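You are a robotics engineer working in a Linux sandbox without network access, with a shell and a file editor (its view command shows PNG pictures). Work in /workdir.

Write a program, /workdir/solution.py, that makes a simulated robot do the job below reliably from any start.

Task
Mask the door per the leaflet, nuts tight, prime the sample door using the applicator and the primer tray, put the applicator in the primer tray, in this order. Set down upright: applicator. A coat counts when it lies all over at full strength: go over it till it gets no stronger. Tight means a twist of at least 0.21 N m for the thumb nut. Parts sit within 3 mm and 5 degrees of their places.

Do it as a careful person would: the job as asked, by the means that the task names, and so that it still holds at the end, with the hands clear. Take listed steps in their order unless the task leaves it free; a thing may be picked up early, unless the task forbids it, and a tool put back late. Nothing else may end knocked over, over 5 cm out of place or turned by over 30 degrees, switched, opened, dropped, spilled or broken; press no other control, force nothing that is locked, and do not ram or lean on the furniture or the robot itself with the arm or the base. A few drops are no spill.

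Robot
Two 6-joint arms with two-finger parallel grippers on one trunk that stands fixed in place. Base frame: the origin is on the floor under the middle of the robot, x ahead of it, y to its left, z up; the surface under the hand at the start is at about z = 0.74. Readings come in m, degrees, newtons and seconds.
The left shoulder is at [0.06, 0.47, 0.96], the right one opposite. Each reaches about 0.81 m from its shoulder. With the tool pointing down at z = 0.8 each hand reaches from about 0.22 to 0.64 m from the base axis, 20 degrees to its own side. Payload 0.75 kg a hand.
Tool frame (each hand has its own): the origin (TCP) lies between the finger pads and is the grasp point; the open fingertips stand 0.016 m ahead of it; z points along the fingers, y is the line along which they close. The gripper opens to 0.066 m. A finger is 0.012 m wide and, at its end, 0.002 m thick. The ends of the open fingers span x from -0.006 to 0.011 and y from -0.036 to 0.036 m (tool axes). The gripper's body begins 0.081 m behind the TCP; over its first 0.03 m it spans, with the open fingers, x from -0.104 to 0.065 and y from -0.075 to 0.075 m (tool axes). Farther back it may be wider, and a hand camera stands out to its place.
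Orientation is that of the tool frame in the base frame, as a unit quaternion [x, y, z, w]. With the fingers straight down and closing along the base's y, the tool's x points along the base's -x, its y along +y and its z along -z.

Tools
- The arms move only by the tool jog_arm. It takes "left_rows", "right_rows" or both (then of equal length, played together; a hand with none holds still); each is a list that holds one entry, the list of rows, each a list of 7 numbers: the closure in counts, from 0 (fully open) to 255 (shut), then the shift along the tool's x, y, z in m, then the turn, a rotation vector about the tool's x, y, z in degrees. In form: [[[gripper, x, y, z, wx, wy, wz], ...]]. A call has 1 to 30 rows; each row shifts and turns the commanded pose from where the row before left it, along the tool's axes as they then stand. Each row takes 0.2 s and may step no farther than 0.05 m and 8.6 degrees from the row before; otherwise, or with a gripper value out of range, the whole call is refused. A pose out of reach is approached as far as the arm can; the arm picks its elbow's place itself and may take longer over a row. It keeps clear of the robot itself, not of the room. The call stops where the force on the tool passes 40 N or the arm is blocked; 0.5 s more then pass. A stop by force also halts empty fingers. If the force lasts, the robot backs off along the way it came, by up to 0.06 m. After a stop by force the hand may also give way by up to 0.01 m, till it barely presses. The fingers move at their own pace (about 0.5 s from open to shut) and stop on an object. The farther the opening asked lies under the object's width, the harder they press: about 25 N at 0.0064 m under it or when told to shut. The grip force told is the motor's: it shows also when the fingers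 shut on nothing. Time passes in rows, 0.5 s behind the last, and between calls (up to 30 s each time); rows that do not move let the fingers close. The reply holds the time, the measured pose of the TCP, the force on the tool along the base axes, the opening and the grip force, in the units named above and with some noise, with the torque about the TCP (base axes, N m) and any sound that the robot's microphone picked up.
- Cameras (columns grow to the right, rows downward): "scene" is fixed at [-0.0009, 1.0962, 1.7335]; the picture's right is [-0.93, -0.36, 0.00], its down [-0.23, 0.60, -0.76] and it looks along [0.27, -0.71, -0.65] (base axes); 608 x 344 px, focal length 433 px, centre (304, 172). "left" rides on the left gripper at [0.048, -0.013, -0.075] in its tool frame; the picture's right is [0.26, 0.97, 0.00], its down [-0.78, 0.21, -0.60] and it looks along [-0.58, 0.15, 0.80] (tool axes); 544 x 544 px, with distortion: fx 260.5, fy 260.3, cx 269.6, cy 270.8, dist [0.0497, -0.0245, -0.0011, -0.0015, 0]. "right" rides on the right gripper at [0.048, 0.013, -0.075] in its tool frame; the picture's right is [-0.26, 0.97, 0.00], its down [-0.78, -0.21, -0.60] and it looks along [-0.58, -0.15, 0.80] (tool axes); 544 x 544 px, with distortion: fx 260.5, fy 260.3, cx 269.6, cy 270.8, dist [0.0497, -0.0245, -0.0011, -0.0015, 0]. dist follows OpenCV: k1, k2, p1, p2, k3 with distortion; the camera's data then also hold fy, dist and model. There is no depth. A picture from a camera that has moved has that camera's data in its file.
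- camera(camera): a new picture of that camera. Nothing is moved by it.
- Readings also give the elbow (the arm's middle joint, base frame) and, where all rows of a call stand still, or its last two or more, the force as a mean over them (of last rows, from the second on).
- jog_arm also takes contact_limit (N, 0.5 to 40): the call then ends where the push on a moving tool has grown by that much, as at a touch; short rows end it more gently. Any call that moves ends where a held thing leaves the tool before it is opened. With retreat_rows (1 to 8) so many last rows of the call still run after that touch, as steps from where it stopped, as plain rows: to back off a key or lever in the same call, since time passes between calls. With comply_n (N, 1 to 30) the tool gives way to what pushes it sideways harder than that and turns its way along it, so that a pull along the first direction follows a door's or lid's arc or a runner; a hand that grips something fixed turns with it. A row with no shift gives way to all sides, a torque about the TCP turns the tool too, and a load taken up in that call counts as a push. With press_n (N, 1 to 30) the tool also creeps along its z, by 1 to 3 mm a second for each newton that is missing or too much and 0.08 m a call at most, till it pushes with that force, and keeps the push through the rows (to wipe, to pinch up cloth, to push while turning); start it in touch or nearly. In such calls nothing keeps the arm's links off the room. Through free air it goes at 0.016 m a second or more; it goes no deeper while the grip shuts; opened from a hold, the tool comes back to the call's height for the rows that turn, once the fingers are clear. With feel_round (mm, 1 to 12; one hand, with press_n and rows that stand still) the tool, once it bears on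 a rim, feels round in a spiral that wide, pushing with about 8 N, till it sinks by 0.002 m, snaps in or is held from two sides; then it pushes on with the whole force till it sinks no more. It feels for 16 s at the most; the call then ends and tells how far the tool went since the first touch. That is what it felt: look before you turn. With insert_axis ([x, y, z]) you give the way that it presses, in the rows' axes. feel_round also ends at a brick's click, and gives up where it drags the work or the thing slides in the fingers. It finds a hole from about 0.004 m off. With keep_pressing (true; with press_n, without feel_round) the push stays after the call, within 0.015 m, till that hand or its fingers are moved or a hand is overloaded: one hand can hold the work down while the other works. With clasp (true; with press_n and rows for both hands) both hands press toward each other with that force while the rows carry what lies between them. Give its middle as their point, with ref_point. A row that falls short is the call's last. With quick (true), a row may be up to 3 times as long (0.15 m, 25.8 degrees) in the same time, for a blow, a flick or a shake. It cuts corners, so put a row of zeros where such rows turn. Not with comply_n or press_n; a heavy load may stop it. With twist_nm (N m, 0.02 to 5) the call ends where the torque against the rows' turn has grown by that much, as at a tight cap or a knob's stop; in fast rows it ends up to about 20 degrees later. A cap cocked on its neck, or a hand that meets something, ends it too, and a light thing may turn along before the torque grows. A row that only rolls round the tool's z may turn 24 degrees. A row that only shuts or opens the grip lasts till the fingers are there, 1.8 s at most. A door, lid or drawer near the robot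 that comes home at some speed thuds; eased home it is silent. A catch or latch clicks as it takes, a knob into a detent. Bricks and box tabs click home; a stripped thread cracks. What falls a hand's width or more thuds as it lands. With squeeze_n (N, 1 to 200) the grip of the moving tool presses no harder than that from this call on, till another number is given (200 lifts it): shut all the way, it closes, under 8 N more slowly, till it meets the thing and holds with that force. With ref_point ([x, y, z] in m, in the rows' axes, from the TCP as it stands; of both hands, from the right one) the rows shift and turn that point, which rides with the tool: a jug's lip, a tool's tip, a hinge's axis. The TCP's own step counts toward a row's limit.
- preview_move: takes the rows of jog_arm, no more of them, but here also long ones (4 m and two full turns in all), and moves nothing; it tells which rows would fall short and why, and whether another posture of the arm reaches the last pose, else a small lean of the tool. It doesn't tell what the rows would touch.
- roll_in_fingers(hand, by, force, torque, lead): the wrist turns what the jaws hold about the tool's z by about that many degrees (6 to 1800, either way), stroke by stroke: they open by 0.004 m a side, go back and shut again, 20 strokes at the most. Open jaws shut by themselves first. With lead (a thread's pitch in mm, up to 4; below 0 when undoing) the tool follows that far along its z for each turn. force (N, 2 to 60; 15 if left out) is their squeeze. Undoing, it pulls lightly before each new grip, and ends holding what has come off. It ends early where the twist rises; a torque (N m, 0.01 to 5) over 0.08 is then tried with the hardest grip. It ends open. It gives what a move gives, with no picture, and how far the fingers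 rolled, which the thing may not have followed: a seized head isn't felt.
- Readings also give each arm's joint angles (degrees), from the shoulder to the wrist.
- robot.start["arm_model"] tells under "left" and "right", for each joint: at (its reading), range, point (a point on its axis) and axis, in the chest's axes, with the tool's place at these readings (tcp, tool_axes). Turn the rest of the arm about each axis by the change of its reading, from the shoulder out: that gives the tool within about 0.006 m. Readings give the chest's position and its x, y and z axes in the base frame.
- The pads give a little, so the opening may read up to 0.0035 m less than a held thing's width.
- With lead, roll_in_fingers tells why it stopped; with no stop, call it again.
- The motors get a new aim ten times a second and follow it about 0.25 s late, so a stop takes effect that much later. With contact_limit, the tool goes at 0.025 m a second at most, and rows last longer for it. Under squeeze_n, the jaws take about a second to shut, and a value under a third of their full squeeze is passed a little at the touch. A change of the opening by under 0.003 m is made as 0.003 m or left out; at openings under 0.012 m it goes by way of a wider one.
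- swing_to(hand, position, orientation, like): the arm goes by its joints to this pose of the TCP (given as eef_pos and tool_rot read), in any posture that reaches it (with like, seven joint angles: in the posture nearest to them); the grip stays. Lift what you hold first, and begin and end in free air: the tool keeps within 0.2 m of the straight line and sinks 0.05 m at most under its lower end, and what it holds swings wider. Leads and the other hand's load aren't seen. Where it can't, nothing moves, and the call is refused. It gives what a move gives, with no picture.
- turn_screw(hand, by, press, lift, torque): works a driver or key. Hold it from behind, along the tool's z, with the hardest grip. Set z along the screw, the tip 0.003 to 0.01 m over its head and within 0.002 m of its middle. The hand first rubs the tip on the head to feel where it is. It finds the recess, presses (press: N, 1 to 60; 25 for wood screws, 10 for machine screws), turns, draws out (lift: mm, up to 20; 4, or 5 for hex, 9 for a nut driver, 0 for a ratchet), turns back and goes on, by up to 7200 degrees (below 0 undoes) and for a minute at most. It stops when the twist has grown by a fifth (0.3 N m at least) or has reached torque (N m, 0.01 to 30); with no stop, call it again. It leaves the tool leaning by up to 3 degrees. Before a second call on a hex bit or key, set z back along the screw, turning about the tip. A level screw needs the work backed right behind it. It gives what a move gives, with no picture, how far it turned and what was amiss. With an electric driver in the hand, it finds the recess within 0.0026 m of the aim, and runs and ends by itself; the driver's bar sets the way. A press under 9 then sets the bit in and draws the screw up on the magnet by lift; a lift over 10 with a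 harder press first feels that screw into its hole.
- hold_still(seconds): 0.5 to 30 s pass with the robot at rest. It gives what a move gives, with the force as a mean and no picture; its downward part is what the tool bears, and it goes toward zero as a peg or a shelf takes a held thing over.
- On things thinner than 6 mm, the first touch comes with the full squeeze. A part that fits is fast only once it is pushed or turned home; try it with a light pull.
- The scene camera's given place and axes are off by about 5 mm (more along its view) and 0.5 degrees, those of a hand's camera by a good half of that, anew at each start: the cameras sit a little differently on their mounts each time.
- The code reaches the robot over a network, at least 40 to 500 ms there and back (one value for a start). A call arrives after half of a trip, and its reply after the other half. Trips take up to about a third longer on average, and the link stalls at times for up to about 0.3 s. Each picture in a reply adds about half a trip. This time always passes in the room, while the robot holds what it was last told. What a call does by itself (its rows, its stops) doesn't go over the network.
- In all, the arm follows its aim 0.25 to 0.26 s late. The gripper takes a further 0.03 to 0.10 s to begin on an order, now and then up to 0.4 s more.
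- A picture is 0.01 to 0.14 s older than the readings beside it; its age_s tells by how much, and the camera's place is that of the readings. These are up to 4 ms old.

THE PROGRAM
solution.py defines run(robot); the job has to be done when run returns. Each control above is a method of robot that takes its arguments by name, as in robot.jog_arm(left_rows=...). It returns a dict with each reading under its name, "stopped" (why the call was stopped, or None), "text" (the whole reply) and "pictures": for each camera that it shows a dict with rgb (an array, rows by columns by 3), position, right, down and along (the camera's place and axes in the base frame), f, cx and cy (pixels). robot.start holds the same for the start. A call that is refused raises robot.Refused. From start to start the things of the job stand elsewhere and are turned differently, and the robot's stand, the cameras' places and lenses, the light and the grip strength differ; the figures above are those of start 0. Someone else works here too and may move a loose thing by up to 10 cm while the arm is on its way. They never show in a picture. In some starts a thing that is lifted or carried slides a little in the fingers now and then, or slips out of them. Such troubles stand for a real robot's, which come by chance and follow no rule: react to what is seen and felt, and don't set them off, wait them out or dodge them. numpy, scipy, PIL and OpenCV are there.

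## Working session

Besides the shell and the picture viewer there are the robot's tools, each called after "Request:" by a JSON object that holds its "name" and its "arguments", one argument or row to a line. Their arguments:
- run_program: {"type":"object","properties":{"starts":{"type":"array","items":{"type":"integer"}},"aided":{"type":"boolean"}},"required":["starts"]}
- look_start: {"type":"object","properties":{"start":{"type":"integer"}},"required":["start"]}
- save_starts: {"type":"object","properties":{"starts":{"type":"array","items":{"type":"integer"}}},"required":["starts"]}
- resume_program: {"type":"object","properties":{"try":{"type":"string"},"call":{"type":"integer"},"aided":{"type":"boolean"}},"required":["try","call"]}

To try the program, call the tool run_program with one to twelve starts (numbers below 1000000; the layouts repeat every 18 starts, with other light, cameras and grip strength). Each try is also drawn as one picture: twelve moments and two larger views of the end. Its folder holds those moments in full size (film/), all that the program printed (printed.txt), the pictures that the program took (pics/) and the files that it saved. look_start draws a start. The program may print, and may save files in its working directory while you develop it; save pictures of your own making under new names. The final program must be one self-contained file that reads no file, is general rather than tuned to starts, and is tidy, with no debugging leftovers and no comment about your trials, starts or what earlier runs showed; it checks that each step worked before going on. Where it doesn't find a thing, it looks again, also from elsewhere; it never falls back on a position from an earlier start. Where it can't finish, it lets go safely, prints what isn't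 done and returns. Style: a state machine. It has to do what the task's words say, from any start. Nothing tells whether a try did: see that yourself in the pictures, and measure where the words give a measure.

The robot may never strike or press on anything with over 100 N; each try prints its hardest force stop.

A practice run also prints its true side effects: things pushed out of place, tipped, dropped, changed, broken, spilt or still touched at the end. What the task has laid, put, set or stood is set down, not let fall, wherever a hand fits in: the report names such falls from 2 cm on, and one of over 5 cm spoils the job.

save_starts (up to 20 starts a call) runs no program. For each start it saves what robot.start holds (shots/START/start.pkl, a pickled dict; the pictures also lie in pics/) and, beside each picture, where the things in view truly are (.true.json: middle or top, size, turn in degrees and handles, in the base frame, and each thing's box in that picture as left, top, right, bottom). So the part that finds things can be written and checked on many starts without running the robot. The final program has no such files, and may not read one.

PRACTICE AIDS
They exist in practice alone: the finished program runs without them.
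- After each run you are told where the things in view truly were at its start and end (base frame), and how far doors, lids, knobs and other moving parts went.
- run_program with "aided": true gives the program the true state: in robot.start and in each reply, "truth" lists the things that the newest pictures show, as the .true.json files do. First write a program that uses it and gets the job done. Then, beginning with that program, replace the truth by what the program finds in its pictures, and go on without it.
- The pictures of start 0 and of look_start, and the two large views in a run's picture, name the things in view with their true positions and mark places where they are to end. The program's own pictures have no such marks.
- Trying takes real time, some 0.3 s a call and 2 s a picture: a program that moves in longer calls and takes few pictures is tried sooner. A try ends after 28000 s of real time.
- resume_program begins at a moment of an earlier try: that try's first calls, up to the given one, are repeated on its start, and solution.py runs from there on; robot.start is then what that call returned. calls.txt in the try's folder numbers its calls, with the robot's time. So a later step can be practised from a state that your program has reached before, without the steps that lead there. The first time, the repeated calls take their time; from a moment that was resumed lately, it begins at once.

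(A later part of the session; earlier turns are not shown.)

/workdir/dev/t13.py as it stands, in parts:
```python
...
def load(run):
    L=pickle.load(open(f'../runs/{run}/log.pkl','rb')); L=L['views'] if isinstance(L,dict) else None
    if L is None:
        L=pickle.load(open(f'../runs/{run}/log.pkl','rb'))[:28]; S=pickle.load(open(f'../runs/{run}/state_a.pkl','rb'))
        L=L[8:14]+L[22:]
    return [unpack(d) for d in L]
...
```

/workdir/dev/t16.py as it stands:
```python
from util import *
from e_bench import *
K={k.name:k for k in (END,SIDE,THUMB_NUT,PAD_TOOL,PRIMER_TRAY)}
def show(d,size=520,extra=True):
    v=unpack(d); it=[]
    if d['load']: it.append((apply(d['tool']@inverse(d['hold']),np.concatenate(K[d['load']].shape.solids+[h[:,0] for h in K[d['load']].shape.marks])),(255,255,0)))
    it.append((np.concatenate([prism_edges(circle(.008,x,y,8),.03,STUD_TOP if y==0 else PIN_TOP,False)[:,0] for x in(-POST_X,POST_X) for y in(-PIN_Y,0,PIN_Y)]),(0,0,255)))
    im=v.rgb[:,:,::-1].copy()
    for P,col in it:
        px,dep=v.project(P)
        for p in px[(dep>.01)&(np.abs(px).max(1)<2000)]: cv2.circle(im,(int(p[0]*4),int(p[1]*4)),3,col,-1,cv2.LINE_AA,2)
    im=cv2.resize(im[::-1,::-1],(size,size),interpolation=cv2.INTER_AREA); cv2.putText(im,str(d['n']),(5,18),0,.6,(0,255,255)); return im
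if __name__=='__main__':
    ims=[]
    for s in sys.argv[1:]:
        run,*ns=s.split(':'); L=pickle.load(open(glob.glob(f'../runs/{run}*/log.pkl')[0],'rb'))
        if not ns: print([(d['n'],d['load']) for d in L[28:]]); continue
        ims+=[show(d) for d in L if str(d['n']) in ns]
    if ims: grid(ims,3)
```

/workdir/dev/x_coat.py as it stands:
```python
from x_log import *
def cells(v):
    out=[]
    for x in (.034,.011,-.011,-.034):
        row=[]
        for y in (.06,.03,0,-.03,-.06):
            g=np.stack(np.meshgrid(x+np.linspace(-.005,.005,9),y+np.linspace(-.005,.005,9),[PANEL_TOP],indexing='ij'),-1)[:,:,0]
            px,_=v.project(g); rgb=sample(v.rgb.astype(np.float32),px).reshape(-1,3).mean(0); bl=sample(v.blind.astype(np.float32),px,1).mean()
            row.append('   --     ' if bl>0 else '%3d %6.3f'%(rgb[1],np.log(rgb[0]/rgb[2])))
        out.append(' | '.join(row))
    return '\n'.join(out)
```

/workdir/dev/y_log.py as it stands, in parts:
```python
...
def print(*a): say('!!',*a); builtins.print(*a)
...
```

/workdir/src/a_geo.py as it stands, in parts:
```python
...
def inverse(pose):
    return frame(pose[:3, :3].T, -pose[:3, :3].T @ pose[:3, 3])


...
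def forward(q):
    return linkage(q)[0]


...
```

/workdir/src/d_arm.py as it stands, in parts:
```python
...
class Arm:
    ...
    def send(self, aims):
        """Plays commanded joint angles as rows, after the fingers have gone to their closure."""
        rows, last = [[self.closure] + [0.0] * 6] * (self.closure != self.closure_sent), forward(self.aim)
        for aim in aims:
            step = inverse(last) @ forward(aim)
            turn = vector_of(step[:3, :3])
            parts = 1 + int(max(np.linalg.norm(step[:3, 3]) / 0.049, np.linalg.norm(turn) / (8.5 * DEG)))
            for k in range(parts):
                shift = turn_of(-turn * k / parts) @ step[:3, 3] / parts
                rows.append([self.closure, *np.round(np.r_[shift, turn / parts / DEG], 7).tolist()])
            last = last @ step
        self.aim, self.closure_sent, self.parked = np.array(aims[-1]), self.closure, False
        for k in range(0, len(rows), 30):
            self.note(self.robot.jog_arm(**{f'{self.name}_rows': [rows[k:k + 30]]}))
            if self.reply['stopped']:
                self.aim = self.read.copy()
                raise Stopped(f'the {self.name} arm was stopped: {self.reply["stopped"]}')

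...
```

```bash
cd /workdir; tail -12 runs/023_start0/out.txt; for r in 018 019 020 021; do echo "== $r"; ls --time-style=full-iso -l runs/${r}_start15 | cut -c24- | head -14; done; diff runs/019_start15/solution.py runs/020_start15/solution.py; echo ======; diff runs/020_start15/solution.py runs/021_start15/solution.py; cat dev/x13.py; cat dev/x14.py
```

```text
 544 == DIP real 1007 cpu 66 sim 1470
 544 take applicator right lean 42 head 90 at [-161.06  -29.35    0.65] -83
 547   check applicator [ 2.35  0.9  -2.36 -0.19 -0.03 -0.48] 53 0.91 1.00
 549   check applicator [-0.2  -0.22  0.26  0.02  0.1   0.02] 41 0.79 0.98
 553   hold [-2.76  1.   -1.33 -0.26 -5.6  -0.34] True 30 0.62 -1.00 w 0.043 at [-159.48  -29.94   28.78]
 553   miss [ 0.18  3.31 -1.62 -5.46 -0.01  0.01] grip 25.3
 556   hold [-0.37 -0.51  0.57  0.91 -0.81  0.16] True 39 0.71 -1.00 w 0.043 at [-137.77 -340.9    33.6 ]
 557   check primer tray [-1.83 -7.75  2.86 -0.   -0.21 -0.16] 59 0.81 1.00
 559   check primer tray [ 0.24  0.85  0.75 -0.12 -0.16  0.17] 65 0.78 1.00
 563   hold [-2.8   0.01  1.44  0.47 -6.29 -0.05] True 38 0.68 -1.00 w 0.043 at [-140.24 -353.11   42.62]
 563 == WIPE real 1035 cpu 69 sim 1511
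 567   hold [-0.14  0.43 -0.59 -0.55 -1.1  -0.09] True 37 0.79 -1.00 w 0.043 at [-1.13 -0.57 44.36]
== 018

t     7538 1970-01-01 00:00:00.000000000 +0000 calls.txt
t     4096 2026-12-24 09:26:20.113939345 +0000 film
t   907914 1970-01-01 00:00:00.000000000 +0000 film.png
t 13881656 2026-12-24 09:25:52.749939345 +0000 log.pkl
t     2797 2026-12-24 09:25:52.711537486 +0000 out.txt
t     4096 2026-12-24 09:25:52.687323072 +0000 pics
t        0 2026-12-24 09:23:55.413490250 +0000 printed.txt
t    56001 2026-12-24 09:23:54.997939345 +0000 solution.py
t    23863 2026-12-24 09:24:54.803502645 +0000 state_p.pkl
t    24065 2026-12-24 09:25:52.711537486 +0000 state_q.pkl
== 019

t  1781 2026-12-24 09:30:07.057939345 +0000 out.txt
t  4096 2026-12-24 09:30:06.957194574 +0000 pics
t     0 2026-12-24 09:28:17.508246283 +0000 printed.txt
t 55451 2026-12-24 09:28:17.092686038 +0000 solution.py
== 020

t    8107 1970-01-01 00:00:00.000000000 +0000 calls.txt
t    4096 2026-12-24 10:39:26.805939345 +0000 film
t  960106 1970-01-01 00:00:00.000000000 +0000 film.png
t 6477895 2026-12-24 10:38:49.893939345 +0000 log.pkl
t    3507 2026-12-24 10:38:49.876374588 +0000 out.txt
t    4096 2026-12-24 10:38:49.728814122 +0000 pics
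t       0 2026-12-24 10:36:38.794870978 +0000 printed.txt
t   56148 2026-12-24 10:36:38.380377585 +0000 solution.py
t   23858 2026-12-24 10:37:22.073841075 +0000 state_d.pkl
t   23704 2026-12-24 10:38:49.876374588 +0000 state_r.pkl
== 021

t    7890 1970-01-01 00:00:00.000000000 +0000 calls.txt
t    4096 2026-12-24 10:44:29.545939345 +0000 film
t  937859 1970-01-01 00:00:00.000000000 +0000 film.png
t 9254153 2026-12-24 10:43:55.729939345 +0000 log.pkl
t    2951 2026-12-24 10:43:55.717638051 +0000 out.txt
t    4096 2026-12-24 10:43:55.619478059 +0000 pics
t       0 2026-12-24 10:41:59.192025703 +0000 printed.txt
t   55299 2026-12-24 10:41:58.761123252 +0000 solution.py
t   24329 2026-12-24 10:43:55.717638051 +0000 state_r.pkl
1100c1100
<             g=np.stack(np.meshgrid(x+np.linspace(-.005,.005,9),y+np.linspace(-.007,.007,9),[PANEL_TOP],indexing='ij'),-1)[:,:,0]
---
>             g=np.stack(np.meshgrid(x+np.linspace(-.005,.005,9),y+np.linspace(-.005,.005,9),[PANEL_TOP],indexing='ij'),-1)[:,:,0]
1102c1102
<             row.append('   --    ' if bl>0 else '%3d %5.3f'%(rgb[1],np.log(rgb[0]/rgb[2])))
---
>             row.append('   --     ' if bl>0 else '%3d %6.3f'%(rgb[1],np.log(rgb[0]/rgb[2])))
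1106c1106
<     c=restore(robot,'018_start15/state_q.pkl'); L,R=c.arms; a=R
---
>     c=restore(robot,'018_start15/state_p.pkl'); L,R=c.arms; a=R
1109c1109
<         a.hold=pickle.load(open('/workdir/runs/018_start15/state_p.pkl','rb'))['arms'][1]['hold']
---
>         dip=min(((strain_at(R,p@a.hold),k,p) for k,p in enumerate(tray.pose@frame(rot_z(k*np.pi/2),(0,0,PRIMER_TOP)) for k in range(4))),key=lambda x:x[0])[2]
1113c1113,1116
<         c.park(L)
---
>         def T():
>             u=[u for u in c.robot.camera(camera='right')['truth'] if u['name']=='applicator']
>             return (apply(c.base,u[0]['centre'])*1000,u[0]['tilt'],u[0]['foot_top_z']) if u else None
>         def B(): return apply(a.tool@inverse(a.hold),(0,0,.029))*1000
1115,1118c1118,1121
<             a.glide(at(P(0,-.10),.12),.02,free=False); v=a.look(); v=v.past(t.solids(a.tool@inverse(a.hold))); print(tag); print(cells(v))
<         def wipe(pts,dz=-.002):
<             a.glide(at(P(*pts[0]),.03),.02); a.glide(at(P(*pts[0]),dz),.005,free=False,rest=False)
<             a.trace([p for s,e in zip(pts,pts[1:]) for p in line(at(P(*s),dz),at(P(*e),dz),.008)],free=False); print('  end',change_of(P(*pts[-1]),a.tool@inverse(a.hold))*MM,F())
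---
>             a.glide(at(P(0,-.17),.16),.025,free=False); v=a.look(); v=v.past(t.solids(a.tool@inverse(a.hold))); print(tag); print(cells(v))
>         def wipe(pts,dz=-.007):
>             a.glide(at(P(*pts[0]),.03),.025); a.glide(at(P(*pts[0]),dz),.005,free=False,rest=False)
>             a.trace([p for s,e in zip(pts,pts[1:]) for p in line(at(P(*s),dz),at(P(*e),dz),.008)],free=False); print('  end',B(),T(),F())
1120,1128c1123,1137
<         see('before')
<         wipe([(-.021,.041),(-.011,.041)]); see('+y 10mm')
<         wipe([(-.021,.041),(-.011,.041)]); see('+y 10mm')
<         wipe([(-.021,.041),(-.011,.041)]); see('+y 10mm')
<         wipe([(-.021,.041),(.021,.041)]); see('+y 42mm')
<         wipe([(-.021,.041),(.021,.041),(-.021,.041),(.021,.041)]); see('+y 126mm')
<         wipe([(-.021,0),(.021,0)]*8); see('waste')
<         wipe([(-.021,-.041),(.021,-.041)]); see('-y 42mm')
<         wipe([(-.021,-.041),(.021,-.041),(-.021,-.041),(.021,-.041)]); see('-y 126mm')
---
>         c.park(L)
>         c.travel(a,at(dip,.04)); print('hover',B(),T(),F())
>         for dz in (.01,0,-.006,-.012):
>             a.glide(at(dip,dz),.004,free=False); print('  dip',dz,B(),T(),F())
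>         a.glide(at(dip,.05),free=False); print('up',B(),T(),F()); save(c,'d')
>         c.travel(a,at(P(0,-.17),.16)); see('fresh')
>         a.glide(at(P(0,0),.03),.025)
>         for dz in (.008,0,-.004,-.008,-.012):
>             a.glide(at(P(0,0),dz),.004,free=False); print('  press',dz,B(),T(),F())
>         a.glide(at(P(0,0),.04),free=False); see('pressed')
>         wipe([(-.021,-.041),(-.021,-.031)]); see('10mm along y at -,-')
>         wipe([(-.021,-.041),(-.021,-.031)]); see('10mm along y at -,-')
>         wipe([(-.021,-.041),(-.021,-.031),(-.021,-.041)]); see('20mm along y at -,-')
>         wipe([(.021,.041),(.011,.041),(.021,.041)]); see('20mm along x at +,+')
>         wipe([(.021,.041),(.011,.041),(.021,.041)]); see('20mm along x at +,+')
======
221c221
< DOOR_TOP, PANEL_TOP, PLATE = 0.030, 0.027, 0.003
---
> DOOR_TOP, PANEL_TOP, PLATE = 0.030, 0.024, 0.003
1106c1106
<     c=restore(robot,'018_start15/state_p.pkl'); L,R=c.arms; a=R
---
>     c=restore(robot,'020_start15/state_d.pkl'); L,R=c.arms; a=R
1108,1109c1108
<         t=a.load; tray=[t for t in c.things if t.kind is PRIMER_TRAY][0]; k=3
<         dip=min(((strain_at(R,p@a.hold),k,p) for k,p in enumerate(tray.pose@frame(rot_z(k*np.pi/2),(0,0,PRIMER_TOP)) for k in range(4))),key=lambda x:x[0])[2]
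---
>         t=a.load; k=3
1115c1114
<             return (apply(c.base,u[0]['centre'])*1000,u[0]['tilt'],u[0]['foot_top_z']) if u else None
---
>             return ((np.array(u[0]['centre'])-(.395,.08,.74))*1000,u[0]['tilt'],u[0]['foot_top_z']) if u else None
1118,1120c1117,1119
<             a.glide(at(P(0,-.17),.16),.025,free=False); v=a.look(); v=v.past(t.solids(a.tool@inverse(a.hold))); print(tag); print(cells(v))
<         def wipe(pts,dz=-.007):
<             a.glide(at(P(*pts[0]),.03),.025); a.glide(at(P(*pts[0]),dz),.005,free=False,rest=False)
---
>             a.glide(at(P(0,-.26),.13),.025,free=False); v=a.look(); v=v.past(t.solids(a.tool@inverse(a.hold))); print(tag); print(cells(v)); print(); print(cells(L.look()))
>         def wipe(pts,dz=-.006):
>             a.glide(at(P(*pts[0]),.05),.025); a.glide(at(P(*pts[0]),dz),.006,free=False,rest=False)
1123,1137c1122,1125
<         c.park(L)
<         c.travel(a,at(dip,.04)); print('hover',B(),T(),F())
<         for dz in (.01,0,-.006,-.012):
<             a.glide(at(dip,dz),.004,free=False); print('  dip',dz,B(),T(),F())
<         a.glide(at(dip,.05),free=False); print('up',B(),T(),F()); save(c,'d')
<         c.travel(a,at(P(0,-.17),.16)); see('fresh')
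<         a.glide(at(P(0,0),.03),.025)
<         for dz in (.008,0,-.004,-.008,-.012):
<             a.glide(at(P(0,0),dz),.004,free=False); print('  press',dz,B(),T(),F())
<         a.glide(at(P(0,0),.04),free=False); see('pressed')
<         wipe([(-.021,-.041),(-.021,-.031)]); see('10mm along y at -,-')
<         wipe([(-.021,-.041),(-.021,-.031)]); see('10mm along y at -,-')
<         wipe([(-.021,-.041),(-.021,-.031),(-.021,-.041)]); see('20mm along y at -,-')
<         wipe([(.021,.041),(.011,.041),(.021,.041)]); see('20mm along x at +,+')
<         wipe([(.021,.041),(.011,.041),(.021,.041)]); see('20mm along x at +,+')
---
>         c.travel(L,viewpoint(L,c.space(),np.array([0,0.0,.027]),.3,25*DEG,0))
>         c.travel(a,at(P(0,-.26),.13)); see('fresh')
>         loop=[(-.021,-.041),(-.021,.041),(.021,.041),(.021,-.041),(-.021,-.041)]
>         for i in range(4): wipe(loop); see('loop')
from x_coat import *
def run(robot):
    c=restore(robot,'018_start15/state_p.pkl'); L,R=c.arms; a=R
    try:
        t=a.load; tray=[t for t in c.things if t.kind is PRIMER_TRAY][0]; k=3
        dip=min(((strain_at(R,p@a.hold),k,p) for k,p in enumerate(tray.pose@frame(rot_z(k*np.pi/2),(0,0,PRIMER_TOP)) for k in range(4))),key=lambda x:x[0])[2]
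        def at(p,dz): return shifted(p@a.hold,dz*UP)
        def P(x,y): return frame(rot_z(k*np.pi/2),(x,y,PANEL_TOP))
        def F(): return a.reply.get('right_mean force',a.reply['right_contact_force'])
        def T():
            u=[u for u in c.robot.camera(camera='right')['truth'] if u['name']=='applicator']
            return (apply(c.base,u[0]['centre'])*1000,u[0]['tilt'],u[0]['foot_top_z']) if u else None
        def B(): return apply(a.tool@inverse(a.hold),(0,0,.029))*1000
        def see(tag):
            a.glide(at(P(0,-.17),.16),.025,free=False); v=a.look(); v=v.past(t.solids(a.tool@inverse(a.hold))); print(tag); print(cells(v))
        def wipe(pts,dz=-.007):
            a.glide(at(P(*pts[0]),.03),.025); a.glide(at(P(*pts[0]),dz),.005,free=False,rest=False)
            a.trace([p for s,e in zip(pts,pts[1:]) for p in line(at(P(*s),dz),at(P(*e),dz),.008)],free=False); print('  end',B(),T(),F())
            a.glide(at(P(*pts[-1]),.05),free=False,rest=False)
        c.park(L)
        c.travel(a,at(dip,.04)); print('hover',B(),T(),F())
        for dz in (.01,0,-.006,-.012):
            a.glide(at(dip,dz),.004,free=False); print('  dip',dz,B(),T(),F())
        a.glide(at(dip,.05),free=False); print('up',B(),T(),F()); save(c,'d')
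        c.travel(a,at(P(0,-.17),.16)); see('fresh')
        a.glide(at(P(0,0),.03),.025)
        for dz in (.008,0,-.004,-.008,-.012):
            a.glide(at(P(0,0),dz),.004,free=False); print('  press',dz,B(),T(),F())
        a.glide(at(P(0,0),.04),free=False); see('pressed')
        wipe([(-.021,-.041),(-.021,-.031)]); see('10mm along y at -,-')
        wipe([(-.021,-.041),(-.021,-.031)]); see('10mm along y at -,-')
        wipe([(-.021,-.041),(-.021,-.031),(-.021,-.041)]); see('20mm along y at -,-')
        wipe([(.021,.041),(.011,.041),(.021,.041)]); see('20mm along x at +,+')
        wipe([(.021,.041),(.011,.041),(.021,.041)]); see('20mm along x at +,+')
        save(c,'r')
    finally: flush()
from x_coat import *
def run(robot):
    c=restore(robot,'020_start15/state_d.pkl'); L,R=c.arms; a=R
    try:
        t=a.load; k=3
        def at(p,dz): return shifted(p@a.hold,dz*UP)
        def P(x,y): return frame(rot_z(k*np.pi/2),(x,y,PANEL_TOP))
        def F(): return a.reply.get('right_mean force',a.reply['right_contact_force'])
        def T():
            u=[u for u in c.robot.camera(camera='right')['truth'] if u['name']=='applicator']
            return ((np.array(u[0]['centre'])-(.395,.08,.74))*1000,u[0]['tilt'],u[0]['foot_top_z']) if u else None
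        def B(): return apply(a.tool@inverse(a.hold),(0,0,.029))*1000
        def see(tag):
            a.glide(at(P(0,-.26),.13),.025,free=False); v=a.look(); v=v.past(t.solids(a.tool@inverse(a.hold))); print(tag); print(cells(v)); print(); print(cells(L.look()))
        def wipe(pts,dz=-.006):
            a.glide(at(P(*pts[0]),.05),.025); a.glide(at(P(*pts[0]),dz),.006,free=False,rest=False)
            a.trace([p for s,e in zip(pts,pts[1:]) for p in line(at(P(*s),dz),at(P(*e),dz),.008)],free=False); print('  end',B(),T(),F())
            a.glide(at(P(*pts[-1]),.05),free=False,rest=False)
        c.travel(L,viewpoint(L,c.space(),np.array([0,0.0,.027]),.3,25*DEG,0))
        c.travel(a,at(P(0,-.26),.13)); see('fresh')
        loop=[(-.021,-.041),(-.021,.041),(.021,.041),(.021,-.041),(-.021,-.041)]
        for i in range(4): wipe(loop); see('loop')
        save(c,'r')
    finally: flush()
```

```bash
cd /workdir; cat runs/019_start15/out.txt; sed -n 1104,1135p runs/019_start15/solution.py; echo; cat runs/020_start15/out.txt | grep -v "^ *[0-9-][0-9-]* " ; tail -32 runs/020_start15/calls.txt | tr '\n' ';'; grep -v "^ *[0-9-][0-9-]* " runs/021_start15/out.txt; ls --time-style=full-iso -l runs/021_start15/pics | cut -c36- | tail -24; ls --time-style=full-iso -l runs/023_start0/pics | cut -c36- | tail -4
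```

```text
before
178 0.050 | 231 -0.065 |    --     |    --     |    --    
204 0.008 |    --     |    --     |    --     |    --    
204 0.008 |    --     |    --     |    --     |    --    
   --     |    --     |    --     |    --     |    --    
  end [ 0.18 -1.42 -2.09 -0.26 -0.33  0.2 ] [4.04, 4.61, -0.11]
+y 10mm
160 0.053 | 206 -0.066 |    --     |    --     |    --    
184 0.010 |    --     |    --     |    --     |    --    
185 0.009 |    --     |    --     |    --     |    --    
143 0.058 |    --     |    --     |    --     |    --    
  end [-1.18  0.77 -3.24  0.05  0.15 -0.19] [-11.54, -14.39, 1.7]
+y 10mm
180 0.050 | 235 -0.065 |    --     |    --     |    --    
209 0.009 |    --     |    --     |    --     |    --    
208 0.006 |    --     |    --     |    --     |    --    
163 0.057 |    --     |    --     |    --     |    --    
  end [-2.87  2.46 -3.04  0.13  0.19  0.07] [-1.17, -0.68, 1.68]
+y 10mm
165 0.050 | 216 -0.065 |    --     |    --     |    --    
217 -0.069 |    --     |    --     |    --     |    --    
217 -0.070 |    --     |    --     |    --     |    --    
148 0.059 |    --     |    --     |    --     |    --    
  end [-1.81 -2.47 -1.94 -0.06  0.04  0.03] [-10.67, -12.34, 2.54]
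+y 42mm
157 0.049 | 204 -0.067 |    --     |    --     |    --    
204 -0.070 |    --     |    --     |    --     |    --    
204 -0.071 |    --     |    --     |    --     |    --    
144 0.028 |    --     |    --     |    --     |    --    
  end [ 3.39 -0.03 -0.02 -0.34 -0.38 -0.21] [-13.4, -16.17, 1.77]
+y 126mm
179 0.022 | 224 -0.067 |    --     |    --     |    --    
225 -0.072 |    --     |    --     |    --     |    --    
228 -0.078 |    --     |    --     |    --     |    --    
188 -0.066 |    --     |    --     |    --     |    --    
    return '\n'.join(out)
def run(robot):
    c=restore(robot,'018_start15/state_q.pkl'); L,R=c.arms; a=R
    try:
        t=a.load; tray=[t for t in c.things if t.kind is PRIMER_TRAY][0]; k=3
        a.hold=pickle.load(open('/workdir/runs/018_start15/state_p.pkl','rb'))['arms'][1]['hold']
        def at(p,dz): return shifted(p@a.hold,dz*UP)
        def P(x,y): return frame(rot_z(k*np.pi/2),(x,y,PANEL_TOP))
        def F(): return a.reply.get('right_mean force',a.reply['right_contact_force'])
        c.park(L)
        def see(tag):
            a.glide(at(P(0,-.10),.12),.02,free=False); v=a.look(); v=v.past(t.solids(a.tool@inverse(a.hold))); print(tag); print(cells(v))
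        def wipe(pts,dz=-.002):
            a.glide(at(P(*pts[0]),.03),.02); a.glide(at(P(*pts[0]),dz),.005,free=False,rest=False)
            a.trace([p for s,e in zip(pts,pts[1:]) for p in line(at(P(*s),dz),at(P(*e),dz),.008)],free=False); print('  end',change_of(P(*pts[-1]),a.tool@inverse(a.hold))*MM,F())
            a.glide(at(P(*pts[-1]),.05),free=False,rest=False)
        see('before')
        wipe([(-.021,.041),(-.011,.041)]); see('+y 10mm')
        wipe([(-.021,.041),(-.011,.041)]); see('+y 10mm')
        wipe([(-.021,.041),(-.011,.041)]); see('+y 10mm')
        wipe([(-.021,.041),(.021,.041)]); see('+y 42mm')
        wipe([(-.021,.041),(.021,.041),(-.021,.041),(.021,.041)]); see('+y 126mm')
        wipe([(-.021,0),(.021,0)]*8); see('waste')
        wipe([(-.021,-.041),(.021,-.041)]); see('-y 42mm')
        wipe([(-.021,-.041),(.021,-.041),(-.021,-.041),(.021,-.041)]); see('-y 126mm')
        save(c,'r')
    finally: flush()

hover [ 158.09 -311.56   67.97] (array([ 158., -305.,   69.]), 3, [0.779, 0.84]) [-6.71, -1.72, -0.46]
  dip 0.01 [ 158.29 -310.23   39.14] (array([ 158., -304.,   40.]), 3, [0.75, 0.811]) [2.75, -0.01, -0.3]
  dip 0 [ 161.88 -308.47   38.38] (array([ 161., -302.,   40.]), 2, [0.75, 0.81]) [-4.42, -1.21, 6.22]
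  dip -0.006 [ 163.98 -307.05   37.32] (array([ 163., -301.,   39.]), 0, [0.75, 0.808]) [4.33, -0.04, 8.09]
  dip -0.012 [ 166.72 -305.94   36.9 ] (array([ 166., -300.,   39.]), 0, [0.75, 0.808]) [1.03, -0.18, 11.44]
up [ 157.42 -310.04   75.44] (array([ 157., -304.,   77.]), 3, [0.786, 0.847]) [-8.17, -0.14, -1.43]
saved d at call 368
fresh
  press 0.008 [ 1.55  0.55 62.94] (array([ 1.,  6., 66.]), 3, [0.775, 0.836]) [-5.09, -4.64, -0.28]
  press 0 [ 1.84 -0.47 54.08] (array([ 1.,  5., 56.]), 4, [0.766, 0.827]) [-8.8, -9.41, 0.56]
  press -0.004 [ 3.38  0.61 55.22] (array([ 3.,  6., 58.]), 3, [0.767, 0.828]) [-7.35, -6.99, 1.34]
  press -0.008 [ 3.97  1.58 51.85] (array([ 3.,  7., 54.]), 3, [0.764, 0.825]) [1.05, 1.19, 0.77]
  press -0.012 [ 3.42  2.07 51.79] (array([ 3.,  7., 54.]), 3, [0.764, 0.825]) [-5.48, -6.05, 3.9]
pressed
  end [-20.45 -31.99  52.21] (array([-21., -27.,  55.]), 3, [0.764, 0.825]) [-1.33, -1.91, 1.5]
10mm along y at -,-
  end [-20.31 -30.57  51.93] (array([-21., -25.,  55.]), 3, [0.764, 0.825]) [-5.43, -6.36, 2.29]
10mm along y at -,-
  end [-19.43 -38.5   52.4 ] (array([-20., -34.,  55.]), 3, [0.764, 0.825]) [2.47, 1.93, 0.25]
20mm along y at -,-
  end [20.4  41.53 52.52] (array([20., 47., 55.]), 3, [0.764, 0.825]) [-9.49, -9.69, 2.32]
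20mm along x at +,+
  end [19.93 41.79 52.22] (array([19., 47., 54.]), 3, [0.764, 0.825]) [8.69, 10.1, 0.32]
20mm along x at +,+
saved r at call 420
389 828.2 s camera;390 830.8 s jog_arm;391 834.2 s jog_arm;392 834.4 s camera;393 838.0 s jog_arm;394 840.3 s jog_arm;395 842.5 s jog_arm;396 842.7 s camera;397 845.4 s jog_arm;398 848.9 s jog_arm;399 849.0 s camera;400 852.6 s jog_arm;401 854.9 s jog_arm;402 857.5 s jog_arm;403 857.7 s camera;404 860.2 s jog_arm;405 863.5 s jog_arm;406 863.6 s camera;407 867.6 s jog_arm;408 869.9 s jog_arm;409 872.5 s jog_arm;410 872.7 s camera;411 875.2 s jog_arm;412 879.1 s jog_arm;413 879.2 s camera;414 883.3 s jog_arm;415 885.6 s jog_arm;416 888.2 s jog_arm;417 888.4 s camera;418 891.0 s jog_arm;419 894.9 s jog_arm;420 895.0 s camera;fresh

  end [-16.62 -40.43  51.58] (array([-17., -40.,  54.]), 2, [0.764, 0.824]) [0.5, -1.27, 2.34]
loop

  end [-19.61 -39.35  51.52] (array([-20., -39.,  54.]), 2, [0.764, 0.824]) [-1.33, -3.19, 2.27]
loop

  end [-19.86 -37.06  51.95] (array([-20., -37.,  54.]), 2, [0.764, 0.824]) [3.84, 4.19, 0.2]
loop

  end [-20.3  -39.44  51.87] (array([-21., -39.,  54.]), 2, [0.764, 0.824]) [6.81, 5.9, 0.67]
loop

saved r at call 409
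0-01-01 00:00:00.000000000 +0000 436_right.json
0-01-01 00:00:00.000000000 +0000 436_right.png
0-01-01 00:00:00.000000000 +0000 439_right.json
0-01-01 00:00:00.000000000 +0000 439_right.png
0-01-01 00:00:00.000000000 +0000 440_left.json
0-01-01 00:00:00.000000000 +0000 440_left.png
0-01-01 00:00:00.000000000 +0000 445_right.json
0-01-01 00:00:00.000000000 +0000 445_right.png
0-01-01 00:00:00.000000000 +0000 449_right.json
0-01-01 00:00:00.000000000 +0000 449_right.png
0-01-01 00:00:00.000000000 +0000 450_left.json
0-01-01 00:00:00.000000000 +0000 450_left.png
0-01-01 00:00:00.000000000 +0000 455_right.json
0-01-01 00:00:00.000000000 +0000 455_right.png
0-01-01 00:00:00.000000000 +0000 458_right.json
0-01-01 00:00:00.000000000 +0000 458_right.png
0-01-01 00:00:00.000000000 +0000 459_left.json
0-01-01 00:00:00.000000000 +0000 459_left.png
0-01-01 00:00:00.000000000 +0000 464_right.json
0-01-01 00:00:00.000000000 +0000 464_right.png
0-01-01 00:00:00.000000000 +0000 468_right.json
0-01-01 00:00:00.000000000 +0000 468_right.png
0-01-01 00:00:00.000000000 +0000 469_left.json
0-01-01 00:00:00.000000000 +0000 469_left.png
0-01-01 00:00:00.000000000 +0000 622_right.json
0-01-01 00:00:00.000000000 +0000 622_right.png
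0-01-01 00:00:00.000000000 +0000 626_right.json
0-01-01 00:00:00.000000000 +0000 626_right.png
```

```bash
cd /workdir; python - <<'E'
import sys; sys.path.insert(0,'src')
from a_geo import *
q=np.array([.3,.2,1.2,.1,1.,.4]); last=forward(q)
for k in range(62):
    q=q+.001; step=inverse(last)@forward(q); last=last@step
    if k%10==0 or k>52: print(k,np.abs(last-forward(q)).max())
E
sed -i 's/            last = last @ step/            last = forward(aim)/' src/d_arm.py
sed -n '/^ 106/,/^ 285/p' runs/023_start0/out.txt
cd dev; python - <<'E'
import pickle,numpy as np
np.set_printoptions(precision=2,suppress=True,linewidth=200)
R=pickle.load(open('../runs/023_start15/rep.pkl','rb'))
for r in R:
    if r['n'] in list(range(154,162))+list(range(350,361)):
        a='left' if 'left_rows' in r['kw'] else 'right'
        print(r['n'],a,len(r['kw'][a+'_rows'][0]),r[a+'_joint angles'],r[a+'_contact_force'],r[a+'_ft_torque'],r[a+'_width'],np.array(r[a+'_eef_pos'])*1000)
D=[]
for run in ('023_start15','023_start0'):
  for r in pickle.load(open(f'../runs/{run}/rep.pkl','rb')):
    a='left' if 'left_rows' in r['kw'] else 'right'
    D.append((r[a+'_joint angles'][3],np.linalg.norm(r[a+'_contact_force'])))
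D=np.array(D)
for lo in range(20,100,6):
    m=(D[:,0]>=lo)&(D[:,0]<lo+6)
    if m.any(): print(lo,m.sum(),np.percentile(D[m,1],[50,90,100]))
E
```

```text
0 1.1102230246251565e-16
10 8.326672684688674e-14
20 8.71969163540598e-11
30 9.123360289464699e-08
40 9.53159068155518e-05
50 0.09326725889419452
53 0.7801417729091866
54 2.2720071451032524
55 10.676568980072647
56 163.3372690600427
57 37493.18057621144
58 44509575154084.6
59 5.941528716702115e+32
60 1.0587342987314786e+71
61 3.361743293007414e+147
 106   sits True [-0.44 -0.35  1.27 -0.45 -0.7   0.52] 138 0.92 -1.00
 106 == MOUNT real 215 cpu 33 sim 254
 106 take side shield left lean 42 head 0 at [ -7.77 289.63  -0.51] 2
 110   check side shield [ 0.8  -0.18  1.39 -0.14  0.13 -0.09] 153 0.88 1.00
 112   check side shield [ 0.53  0.19  0.29 -0.1  -0.04  0.01] 81 0.83 1.00
 115   hold [ 0.88 -1.18 -0.9  -0.13  0.    0.1 ] True 49 0.73 -1.00 w 0.013 at [ -8.78 288.65  28.62]
 115   miss [ 0.89  0.41  2.69 -0.07 -0.05  0.  ] grip 24.8
 119   hold [ 0.28 -0.01 -0.3   0.13  0.03 -0.13] True 58 0.85 -1.00 w 0.013 at [-2.85  0.89 58.9 ]
 119 set_down [ 0.  0. 48.] -90
 120   release at [ 1.18 -1.26 49.64]
 123   check side shield GONE 109 0.68 0.50
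 123 !! mount: the side shield is not where it was
 123 == RECOVER real 251 cpu 34 sim 300
 123 == SURVEY real 251 cpu 34 sim 300
 140   check side shield [-0.14  0.08  0.24  0.13 -0.09  0.01] 346 0.94 0.99
 140   check side shield [ 1.66 -0.51 -0.04  0.15 -0.81  0.16] 499 0.66 0.73
 140   check applicator GONE 0 0.00 1.00
 140   check primer tray GONE 49 0.11 0.23
 140   check thumb nut [ 0.46  0.17 -0.58 -0.   -0.07  0.  ] 180 0.96 1.00
 140   check thumb nut [ 0.74 -0.12 -0.98  0.02 -0.03  0.  ] 137 0.96 1.00
 140 stock missing ['applicator'] side  -50 479 0 102 | side  2 -1 47 -89 | thumb 28 -376 0 0 | thumb 114 -434 0 0 | prime -137 -344 -3 84
 157   check side shield [-0.07  0.12  0.33  0.    0.04  0.03] 729 0.93 0.99
 157   check side shield [ 0.06 -0.07 -0.06  0.02 -0.43 -0.05] 542 0.70 0.73
 157   check thumb nut [-0.35 -0.03  0.29 -0.01  0.02  0.  ] 166 0.95 1.00
 157   check thumb nut [-0.38  0.26  0.33  0.02 -0.1  -0.  ] 183 0.95 1.00
 157   check primer tray [ 0.02  2.29  0.34 -0.67  0.78  0.26] 412 0.54 1.00
 157 stock missing [] side  -50 480 0 102 | side  2 -1 47 -89 | thumb 27 -376 0 0 | thumb 113 -433 0 0 | prime -137 -341 -3 84 | appli -161 -29 0 96
 157 == MOUNT real 298 cpu 41 sim 354
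 157 take side shield right lean -42 head 0 at [ 2.91 -1.84 47.9 ] -90
 160   check side shield [-1.    0.2   1.05 -0.33  0.91 -0.18] 186 0.89 0.96
 162   check side shield [ 0.29 -0.02 -0.02 -0.02  0.    0.01] 93 0.96 1.00
 166   hold [-0.32  0.84  0.14 -0.81  0.67 -0.45] True 86 0.93 -1.00 w 0.013 at [ 2.16 -2.63 73.64]
 166   miss [-1.32 -0.36  1.92 -0.6  -0.22 -0.16] grip 24.7
 169   hold [-0.01 -0.07 -0.11 -0.27 -0.08 -0.26] True 85 0.93 -1.00 w 0.013 at [84.8  -0.84 51.54]
 173   unsettled [-0.45  0.93  1.84  0.09 -0.23  0.08]
 175   hold [ 0.04  0.05 -0.07 -0.   -0.51 -0.23] True 87 0.95 -1.00 w 0.013 at [83.36 -0.46 39.56]
 177   hold [ 0.18  0.28 -0.44 -0.67  0.26 -0.28] True 84 0.92 -1.00 w 0.013 at [83.76  0.16 30.58]
 177   release at [83.76  0.16 30.58]
 181   sits True [0.7  0.84 0.61 0.7  0.84 1.12 0.7  0.85 1.64] 154 0.84 -1.00
 181 == MOUNT real 343 cpu 42 sim 413
 181 take side shield left lean -28 head 0 at [-50.28 480.1    0.7 ] 103
 185   check side shield [ 0.22  0.36  1.   -0.2   0.4  -0.12] 210 1.00 0.99
 187   check side shield [-0.07  0.1  -0.22 -0.05  0.18  0.01] 125 0.95 1.00
 191   hold [-2.49  0.12 -0.17 -0.12 -0.   -0.18] True 76 0.96 -1.00 w 0.013 at [-52.6  481.48  28.11]
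 191   miss [-2.06  0.5   0.69 -0.11 -0.01  0.14] grip 25.1
 194   hold [-0.14  0.04 -0.02 -0.4   0.02 -0.28] True 78 0.95 -1.00 w 0.013 at [-84.73   0.53  50.18]
 197   hold [ 0.2   0.61 -1.18 -1.65 -0.11 -0.44] True 77 0.93 -1.00 w 0.013 at [-82.71  -2.31  49.76]
 199   hold [-0.14 -0.1   0.3   0.04 -0.05 -0.03] True 78 0.94 -1.00 w 0.013 at [-82.49  -3.06  53.87]
 202   hold [ 0.52  0.36 -0.69 -0.94 -0.44 -0.28] True 75 0.93 -1.00 w 0.014 at [-82.43  -2.15  50.4 ]
 204   hold [-0.45 -0.39  0.58  0.81 -0.06  0.21] True 78 0.94 -1.00 w 0.013 at [-83.35  -1.09  50.53]
 207   hold [ 0.04  0.12 -1.2  -0.07 -1.1  -0.03] True 80 0.91 -1.00 w 0.013 at [-82.65  -1.2   50.35]
 209   hold [-0.12 -0.16  0.28  0.26 -0.04  0.12] True 80 0.91 -1.00 w 0.013 at [-81.76  -1.04  53.18]
 212   hold [ 0.07  0.11 -0.3  -0.3  -0.01 -0.06] True 79 0.89 -1.00 w 0.013 at [-81.8   -1.28  50.5 ]
 214   hold [-0.11 -0.11  0.27  0.29 -0.03  0.1 ] True 79 0.90 -1.00 w 0.013 at [-81.54   0.09  50.99]
 214 !! mount: the near side shield does not go onto its posts
 214 == RECOVER real 405 cpu 45 sim 496
 216   hold [-0.21  0.02 -0.05  0.21  0.08  0.05] True 78 0.90 -1.00 w 0.013 at [-82.33   1.3   77.8 ]
 221   hold [ 0.07 -0.17  0.18  0.36 -0.05  0.21] True 76 0.90 -1.00 w 0.013 at [-50.22 259.12  13.29]
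 221 set_down [-50. 260.   0.] -150
 222   release at [-49.06 259.84  -0.23]
 225   check side shield [ 2.3  -1.5   0.64 -0.12 -0.04 -0.25] 184 0.98 1.00
 225 == SURVEY real 426 cpu 46 sim 528
 242   check side shield [ 0.05  0.26 -1.52 -0.16 -0.3   0.18] 322 0.86 0.99
 242   check thumb nut [ 0.38 -0.12 -0.25 -0.07 -0.12  0.  ] 177 0.95 1.00
 242   check thumb nut [ 0.45 -0.27 -0.31 -0.03  0.02 -0.  ] 139 0.95 1.00
 242   check primer tray [-0.31 -2.2  -1.54  1.19  0.17 -0.11] 267 0.64 0.95
 242   check applicator GONE 0 0.00 1.00
 242 stock missing ['applicator'] side  -46 258 0 -150 | thumb 28 -376 0 0 | thumb 114 -434 0 0 | prime -138 -344 -4 84
 259   check side shield [-0.02  0.15  0.08  0.27 -0.    0.01] 585 0.88 0.99
 259   check thumb nut [-0.35  0.01  0.34 -0.06 -0.03  0.  ] 165 0.95 1.00
 259   check thumb nut [-0.41  0.23  0.3  -0.04 -0.02 -0.  ] 185 0.96 1.00
 259   check primer tray [ 0.4   3.34 -0.93 -0.49 -0.24  0.03] 420 0.55 1.00
 259 stock missing [] side  -46 258 0 -150 | thumb 27 -376 0 0 | thumb 113 -433 0 0 | prime -137 -340 -5 84 | appli -161 -29 0 97
 259 == MOUNT real 469 cpu 51 sim 582
 259 take side shield left lean -28 head 0 at [-46.73 258.74  -0.81] -150
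 262   check side shield [-0.08 -0.36  1.53 -0.23  0.25 -0.17] 209 1.00 1.00
 264   check side shield [-0.06  0.15 -0.02  0.21  0.13 -0.03] 118 0.96 1.00
 268   hold [-1.14 -0.34 -0.05 -0.4   0.29 -0.14] True 73 0.91 -1.00 w 0.013 at [-49.95 259.84  26.75]
 268   miss [-1.69  0.57 -0.11 -0.66 -0.13  0.15] grip 25.3
 273   hold [ 0.2   0.03  0.11 -0.22 -0.1  -0.19] True 78 0.96 -1.00 w 0.013 at [-80.19   0.33  50.37]
 277   unsettled [-0.07  0.07 -0.91  0.76  0.83  0.08]
 279   hold [-0.34  0.06 -0.3  -0.02 -0.2   0.16] True 76 0.95 -1.00 w 0.013 at [-83.25   2.63  38.33]
 281   hold [ 0.64  0.07 -0.18 -0.05 -0.01  0.05] True 73 0.91 -1.00 w 0.013 at [-82.62   1.26  30.51]
 281   release at [-82.62   1.26  30.51]
 285   sits True [ 0.42 -0.12  1.09  0.46 -0.12  0.96  0.51 -0.12  0.82] 179 0.88 -1.00
154 right 29 [53.4, 54.3, 0.0, 54.9, -16.8, 28.3, 25.7] [4.1, 5.8, 4.7] [-0.24, 0.27, -0.12] 0.0265 [498.2  73.5 844.4]
155 right 9 [53.3, 56.4, 0.0, 53.9, -16.9, 27.4, 26.8] [8.1, 9.6, -0.6] [-0.01, 0.03, -0.01] 0.0265 [500.   75.4 829.2]
157 right 7 [53.3, 56.4, 0.0, 53.9, -16.4, 27.1, 26.3] [-5.5, -7.1, 0.9] [0.01, -0.03, 0.01] 0.0265 [499.3  76.7 829.3]
158 right 7 [53.3, 56.4, 0.0, 54.1, -16.7, 27.2, 25.5] [-2.2, -5.0, -0.3] [0.18, -0.11, 0.07] 0.0265 [499.1  75.3 827.7]
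159 right 30 [53.2, 56.7, 0.0, 55.4, -18.0, 24.7, 27.0] [-9.0, -13.8, -0.2] [0.28, -0.27, 0.13] 0.0263 [499.2  74.9 820.1]
160 right 12 [53.4, 52.6, 0.0, 54.1, -16.5, 27.9, 25.1] [-0.4, -1.6, 1.9] [-0.13, 0.06, 0.0] 0.0263 [502.1  80.1 872.6]
350 left 28 [60.0, 32.2, 0.0, 93.5, -0.6, 55.4, -103.4] [1.4, 0.0, -8.4] [-0.26, -0.4, -0.01] 0.0263 [286.2  81.2 807.3]
351 left 30 [59.3, 32.3, 0.0, 93.3, -0.1, 55.3, 105.8] [7.9, -13.3, -6.7] [-0.05, 0.03, 0.04] 0.0442 [291.   82.4 807.1]
352 left 4 [59.3, 32.3, 0.0, 93.4, 0.0, 55.4, 105.8] [-1.8, 3.5, -1.9] [-0.15, -0.16, -0.03] 0.0442 [290.1  83.  807. ]
353 left 28 [61.1, 32.4, 0.0, 93.5, 0.7, 56.1, -102.4] [-3.0, -7.2, -1.0] [-0.2, 0.05, 0.33] 0.0242 [274.5  77.4 806. ]
354 left 30 [59.2, 32.5, 0.0, 93.2, -0.2, 55.2, 105.7] [5.6, -10.3, -5.9] [-0.11, -0.15, -0.04] 0.0442 [291.8  81.7 806.5]
355 left 4 [59.2, 32.4, 0.0, 93.2, 0.0, 55.3, 105.8] [-1.1, 2.6, -1.6] [-0.26, -0.24, -0.02] 0.0442 [291.3  81.6 806.7]
356 left 7 [59.3, 32.4, 0.0, 93.1, 0.0, 56.0, 105.8] [-2.9, 5.4, -0.9] [-0.24, -0.23, -0.03] 0.0442 [290.   83.7 807. ]
358 left 29 [59.2, 32.1, 0.0, 94.5, -1.3, 58.9, -18.7] [-0.8, 2.4, 3.9] [-0.16, -0.02, -0.06] 0.0 [284.6 101.2 805.4]
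359 left 3 [59.2, 32.1, 0.0, 94.5, -1.2, 59.1, -18.2] [1.2, -3.5, 0.6] [0.33, 0.09, -0.04] 0.0299 [283.8 101.3 805.3]
360 left 17 [59.9, 25.2, 0.0, 90.1, -1.1, 67.7, -17.4] [-0.4, 1.8, -0.9] [-0.08, 0.05, 0.03] 0.0299 [285.4  89.1 878.4]
26 6 [15.17 29.4  30.41]
32 57 [19.26 31.86 36.18]
38 13 [ 8.14 29.34 33.13]
44 2 [ 7.18 10.31 11.09]
50 10 [10.8  17.25 21.04]
56 4 [11.04 19.29 21.4 ]
62 47 [ 5.63 13.68 22.6 ]
68 31 [ 9.52 18.93 20.59]
74 30 [ 7.26 18.19 21.04]
80 12 [14.33 19.22 19.89]
86 24 [10.35 16.42 20.61]
92 50 [10.63 17.59 19.97]
98 27 [ 8.78 15.22 17.51]
```

```bash
cd /workdir/dev; python t16.py 023_start0:123:194:197:199:202:207; python - <<'E'
import pickle,numpy as np
np.set_printoptions(precision=2,suppress=True,linewidth=200)
R=pickle.load(open('../runs/023_start0/rep.pkl','rb'))
for r in R:
    if r['n'] in list(range(192,216)):
        a='left' if 'left_rows' in r['kw'] else 'right'
        print(r['n'],a,len(r['kw'][a+'_rows'][0]),r[a+'_joint angles'],r[a+'_contact_force'],r[a+'_ft_torque'],r[a+'_width'],np.array(r[a+'_eef_pos'])*1000)
E
```

```text
192 left 25 [47.6, 47.8, 0.0, 64.4, 22.5, 50.2, 121.3] [2.5, -1.3, 3.4] [0.36, 0.16, -0.18] 0.0135 [424.2 -16.4 824.1]
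193 left 8 [47.4, 49.4, 0.0, 63.9, 23.0, 49.0, 120.4] [0.9, -3.0, 0.3] [0.08, -0.03, -0.01] 0.0135 [427.7 -16.8 811.6]
195 left 7 [47.4, 49.4, 0.0, 64.0, 23.0, 48.5, 120.3] [7.8, -7.4, 2.2] [0.25, 0.42, -0.18] 0.0135 [428.9 -17.2 811.4]
196 left 30 [47.5, 49.7, 0.0, 64.0, 23.4, 47.6, 119.8] [-1.1, 1.5, 3.0] [0.07, 0.11, -0.04] 0.0135 [429.8 -19.8 810.3]
198 left 7 [47.5, 49.7, 0.0, 63.1, 23.0, 48.8, 120.0] [3.3, -5.2, -1.5] [-0.03, -0.25, -0.02] 0.0135 [430.1 -20.7 814.7]
200 left 7 [48.0, 48.1, 0.0, 66.8, 22.0, 44.8, 120.4] [-1.6, 1.0, 0.8] [0.08, 0.01, -0.05] 0.0135 [428.  -17.9 812. ]
201 left 30 [47.9, 48.4, 0.0, 66.5, 22.8, 44.5, 119.8] [-7.3, 5.6, 3.7] [-0.27, 0.01, 0.22] 0.0139 [429.4 -19.4 811.2]
203 left 7 [47.9, 48.3, 0.0, 66.5, 22.8, 45.0, 119.6] [4.1, -4.6, -0.3] [0.27, 0.22, -0.18] 0.0135 [428.2 -18.6 812. ]
205 left 7 [47.9, 48.3, 0.0, 66.4, 22.5, 45.6, 119.9] [-10.0, 9.9, -0.6] [-0.23, -0.21, 0.18] 0.0135 [427.4 -17.4 811.7]
206 left 30 [47.8, 48.1, 0.0, 67.3, 23.4, 43.7, 119.1] [2.9, -1.7, 5.0] [0.34, 0.48, -0.27] 0.0135 [428.7 -19.  810.8]
208 left 7 [47.8, 47.7, 0.0, 67.5, 23.2, 43.7, 119.3] [6.1, -5.7, -0.9] [-0.02, 0.01, 0.01] 0.0135 [429.4 -18.8 814. ]
210 left 7 [47.5, 47.9, 0.0, 67.9, 25.0, 43.7, 118.0] [-1.6, 1.2, 2.4] [0.21, 0.19, -0.13] 0.0135 [427.5 -17.9 810.6]
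211 left 30 [47.4, 48.1, 0.0, 67.6, 25.2, 43.4, 116.8] [1.7, -0.9, 4.7] [0.18, 0.36, -0.18] 0.0135 [429.4 -19.  810.7]
213 left 7 [47.4, 48.1, 0.0, 67.3, 24.6, 44.0, 116.9] [0.7, -1.8, -3.1] [0.03, -0.04, -0.08] 0.0135 [429.7 -17.9 811.6]
215 left 12 [47.4, 45.8, 0.0, 66.0, 22.8, 47.9, 118.9] [-0.7, 0.4, -2.9] [-0.09, -0.03, 0.02] 0.0135 [429.5 -17.  838.4]
```

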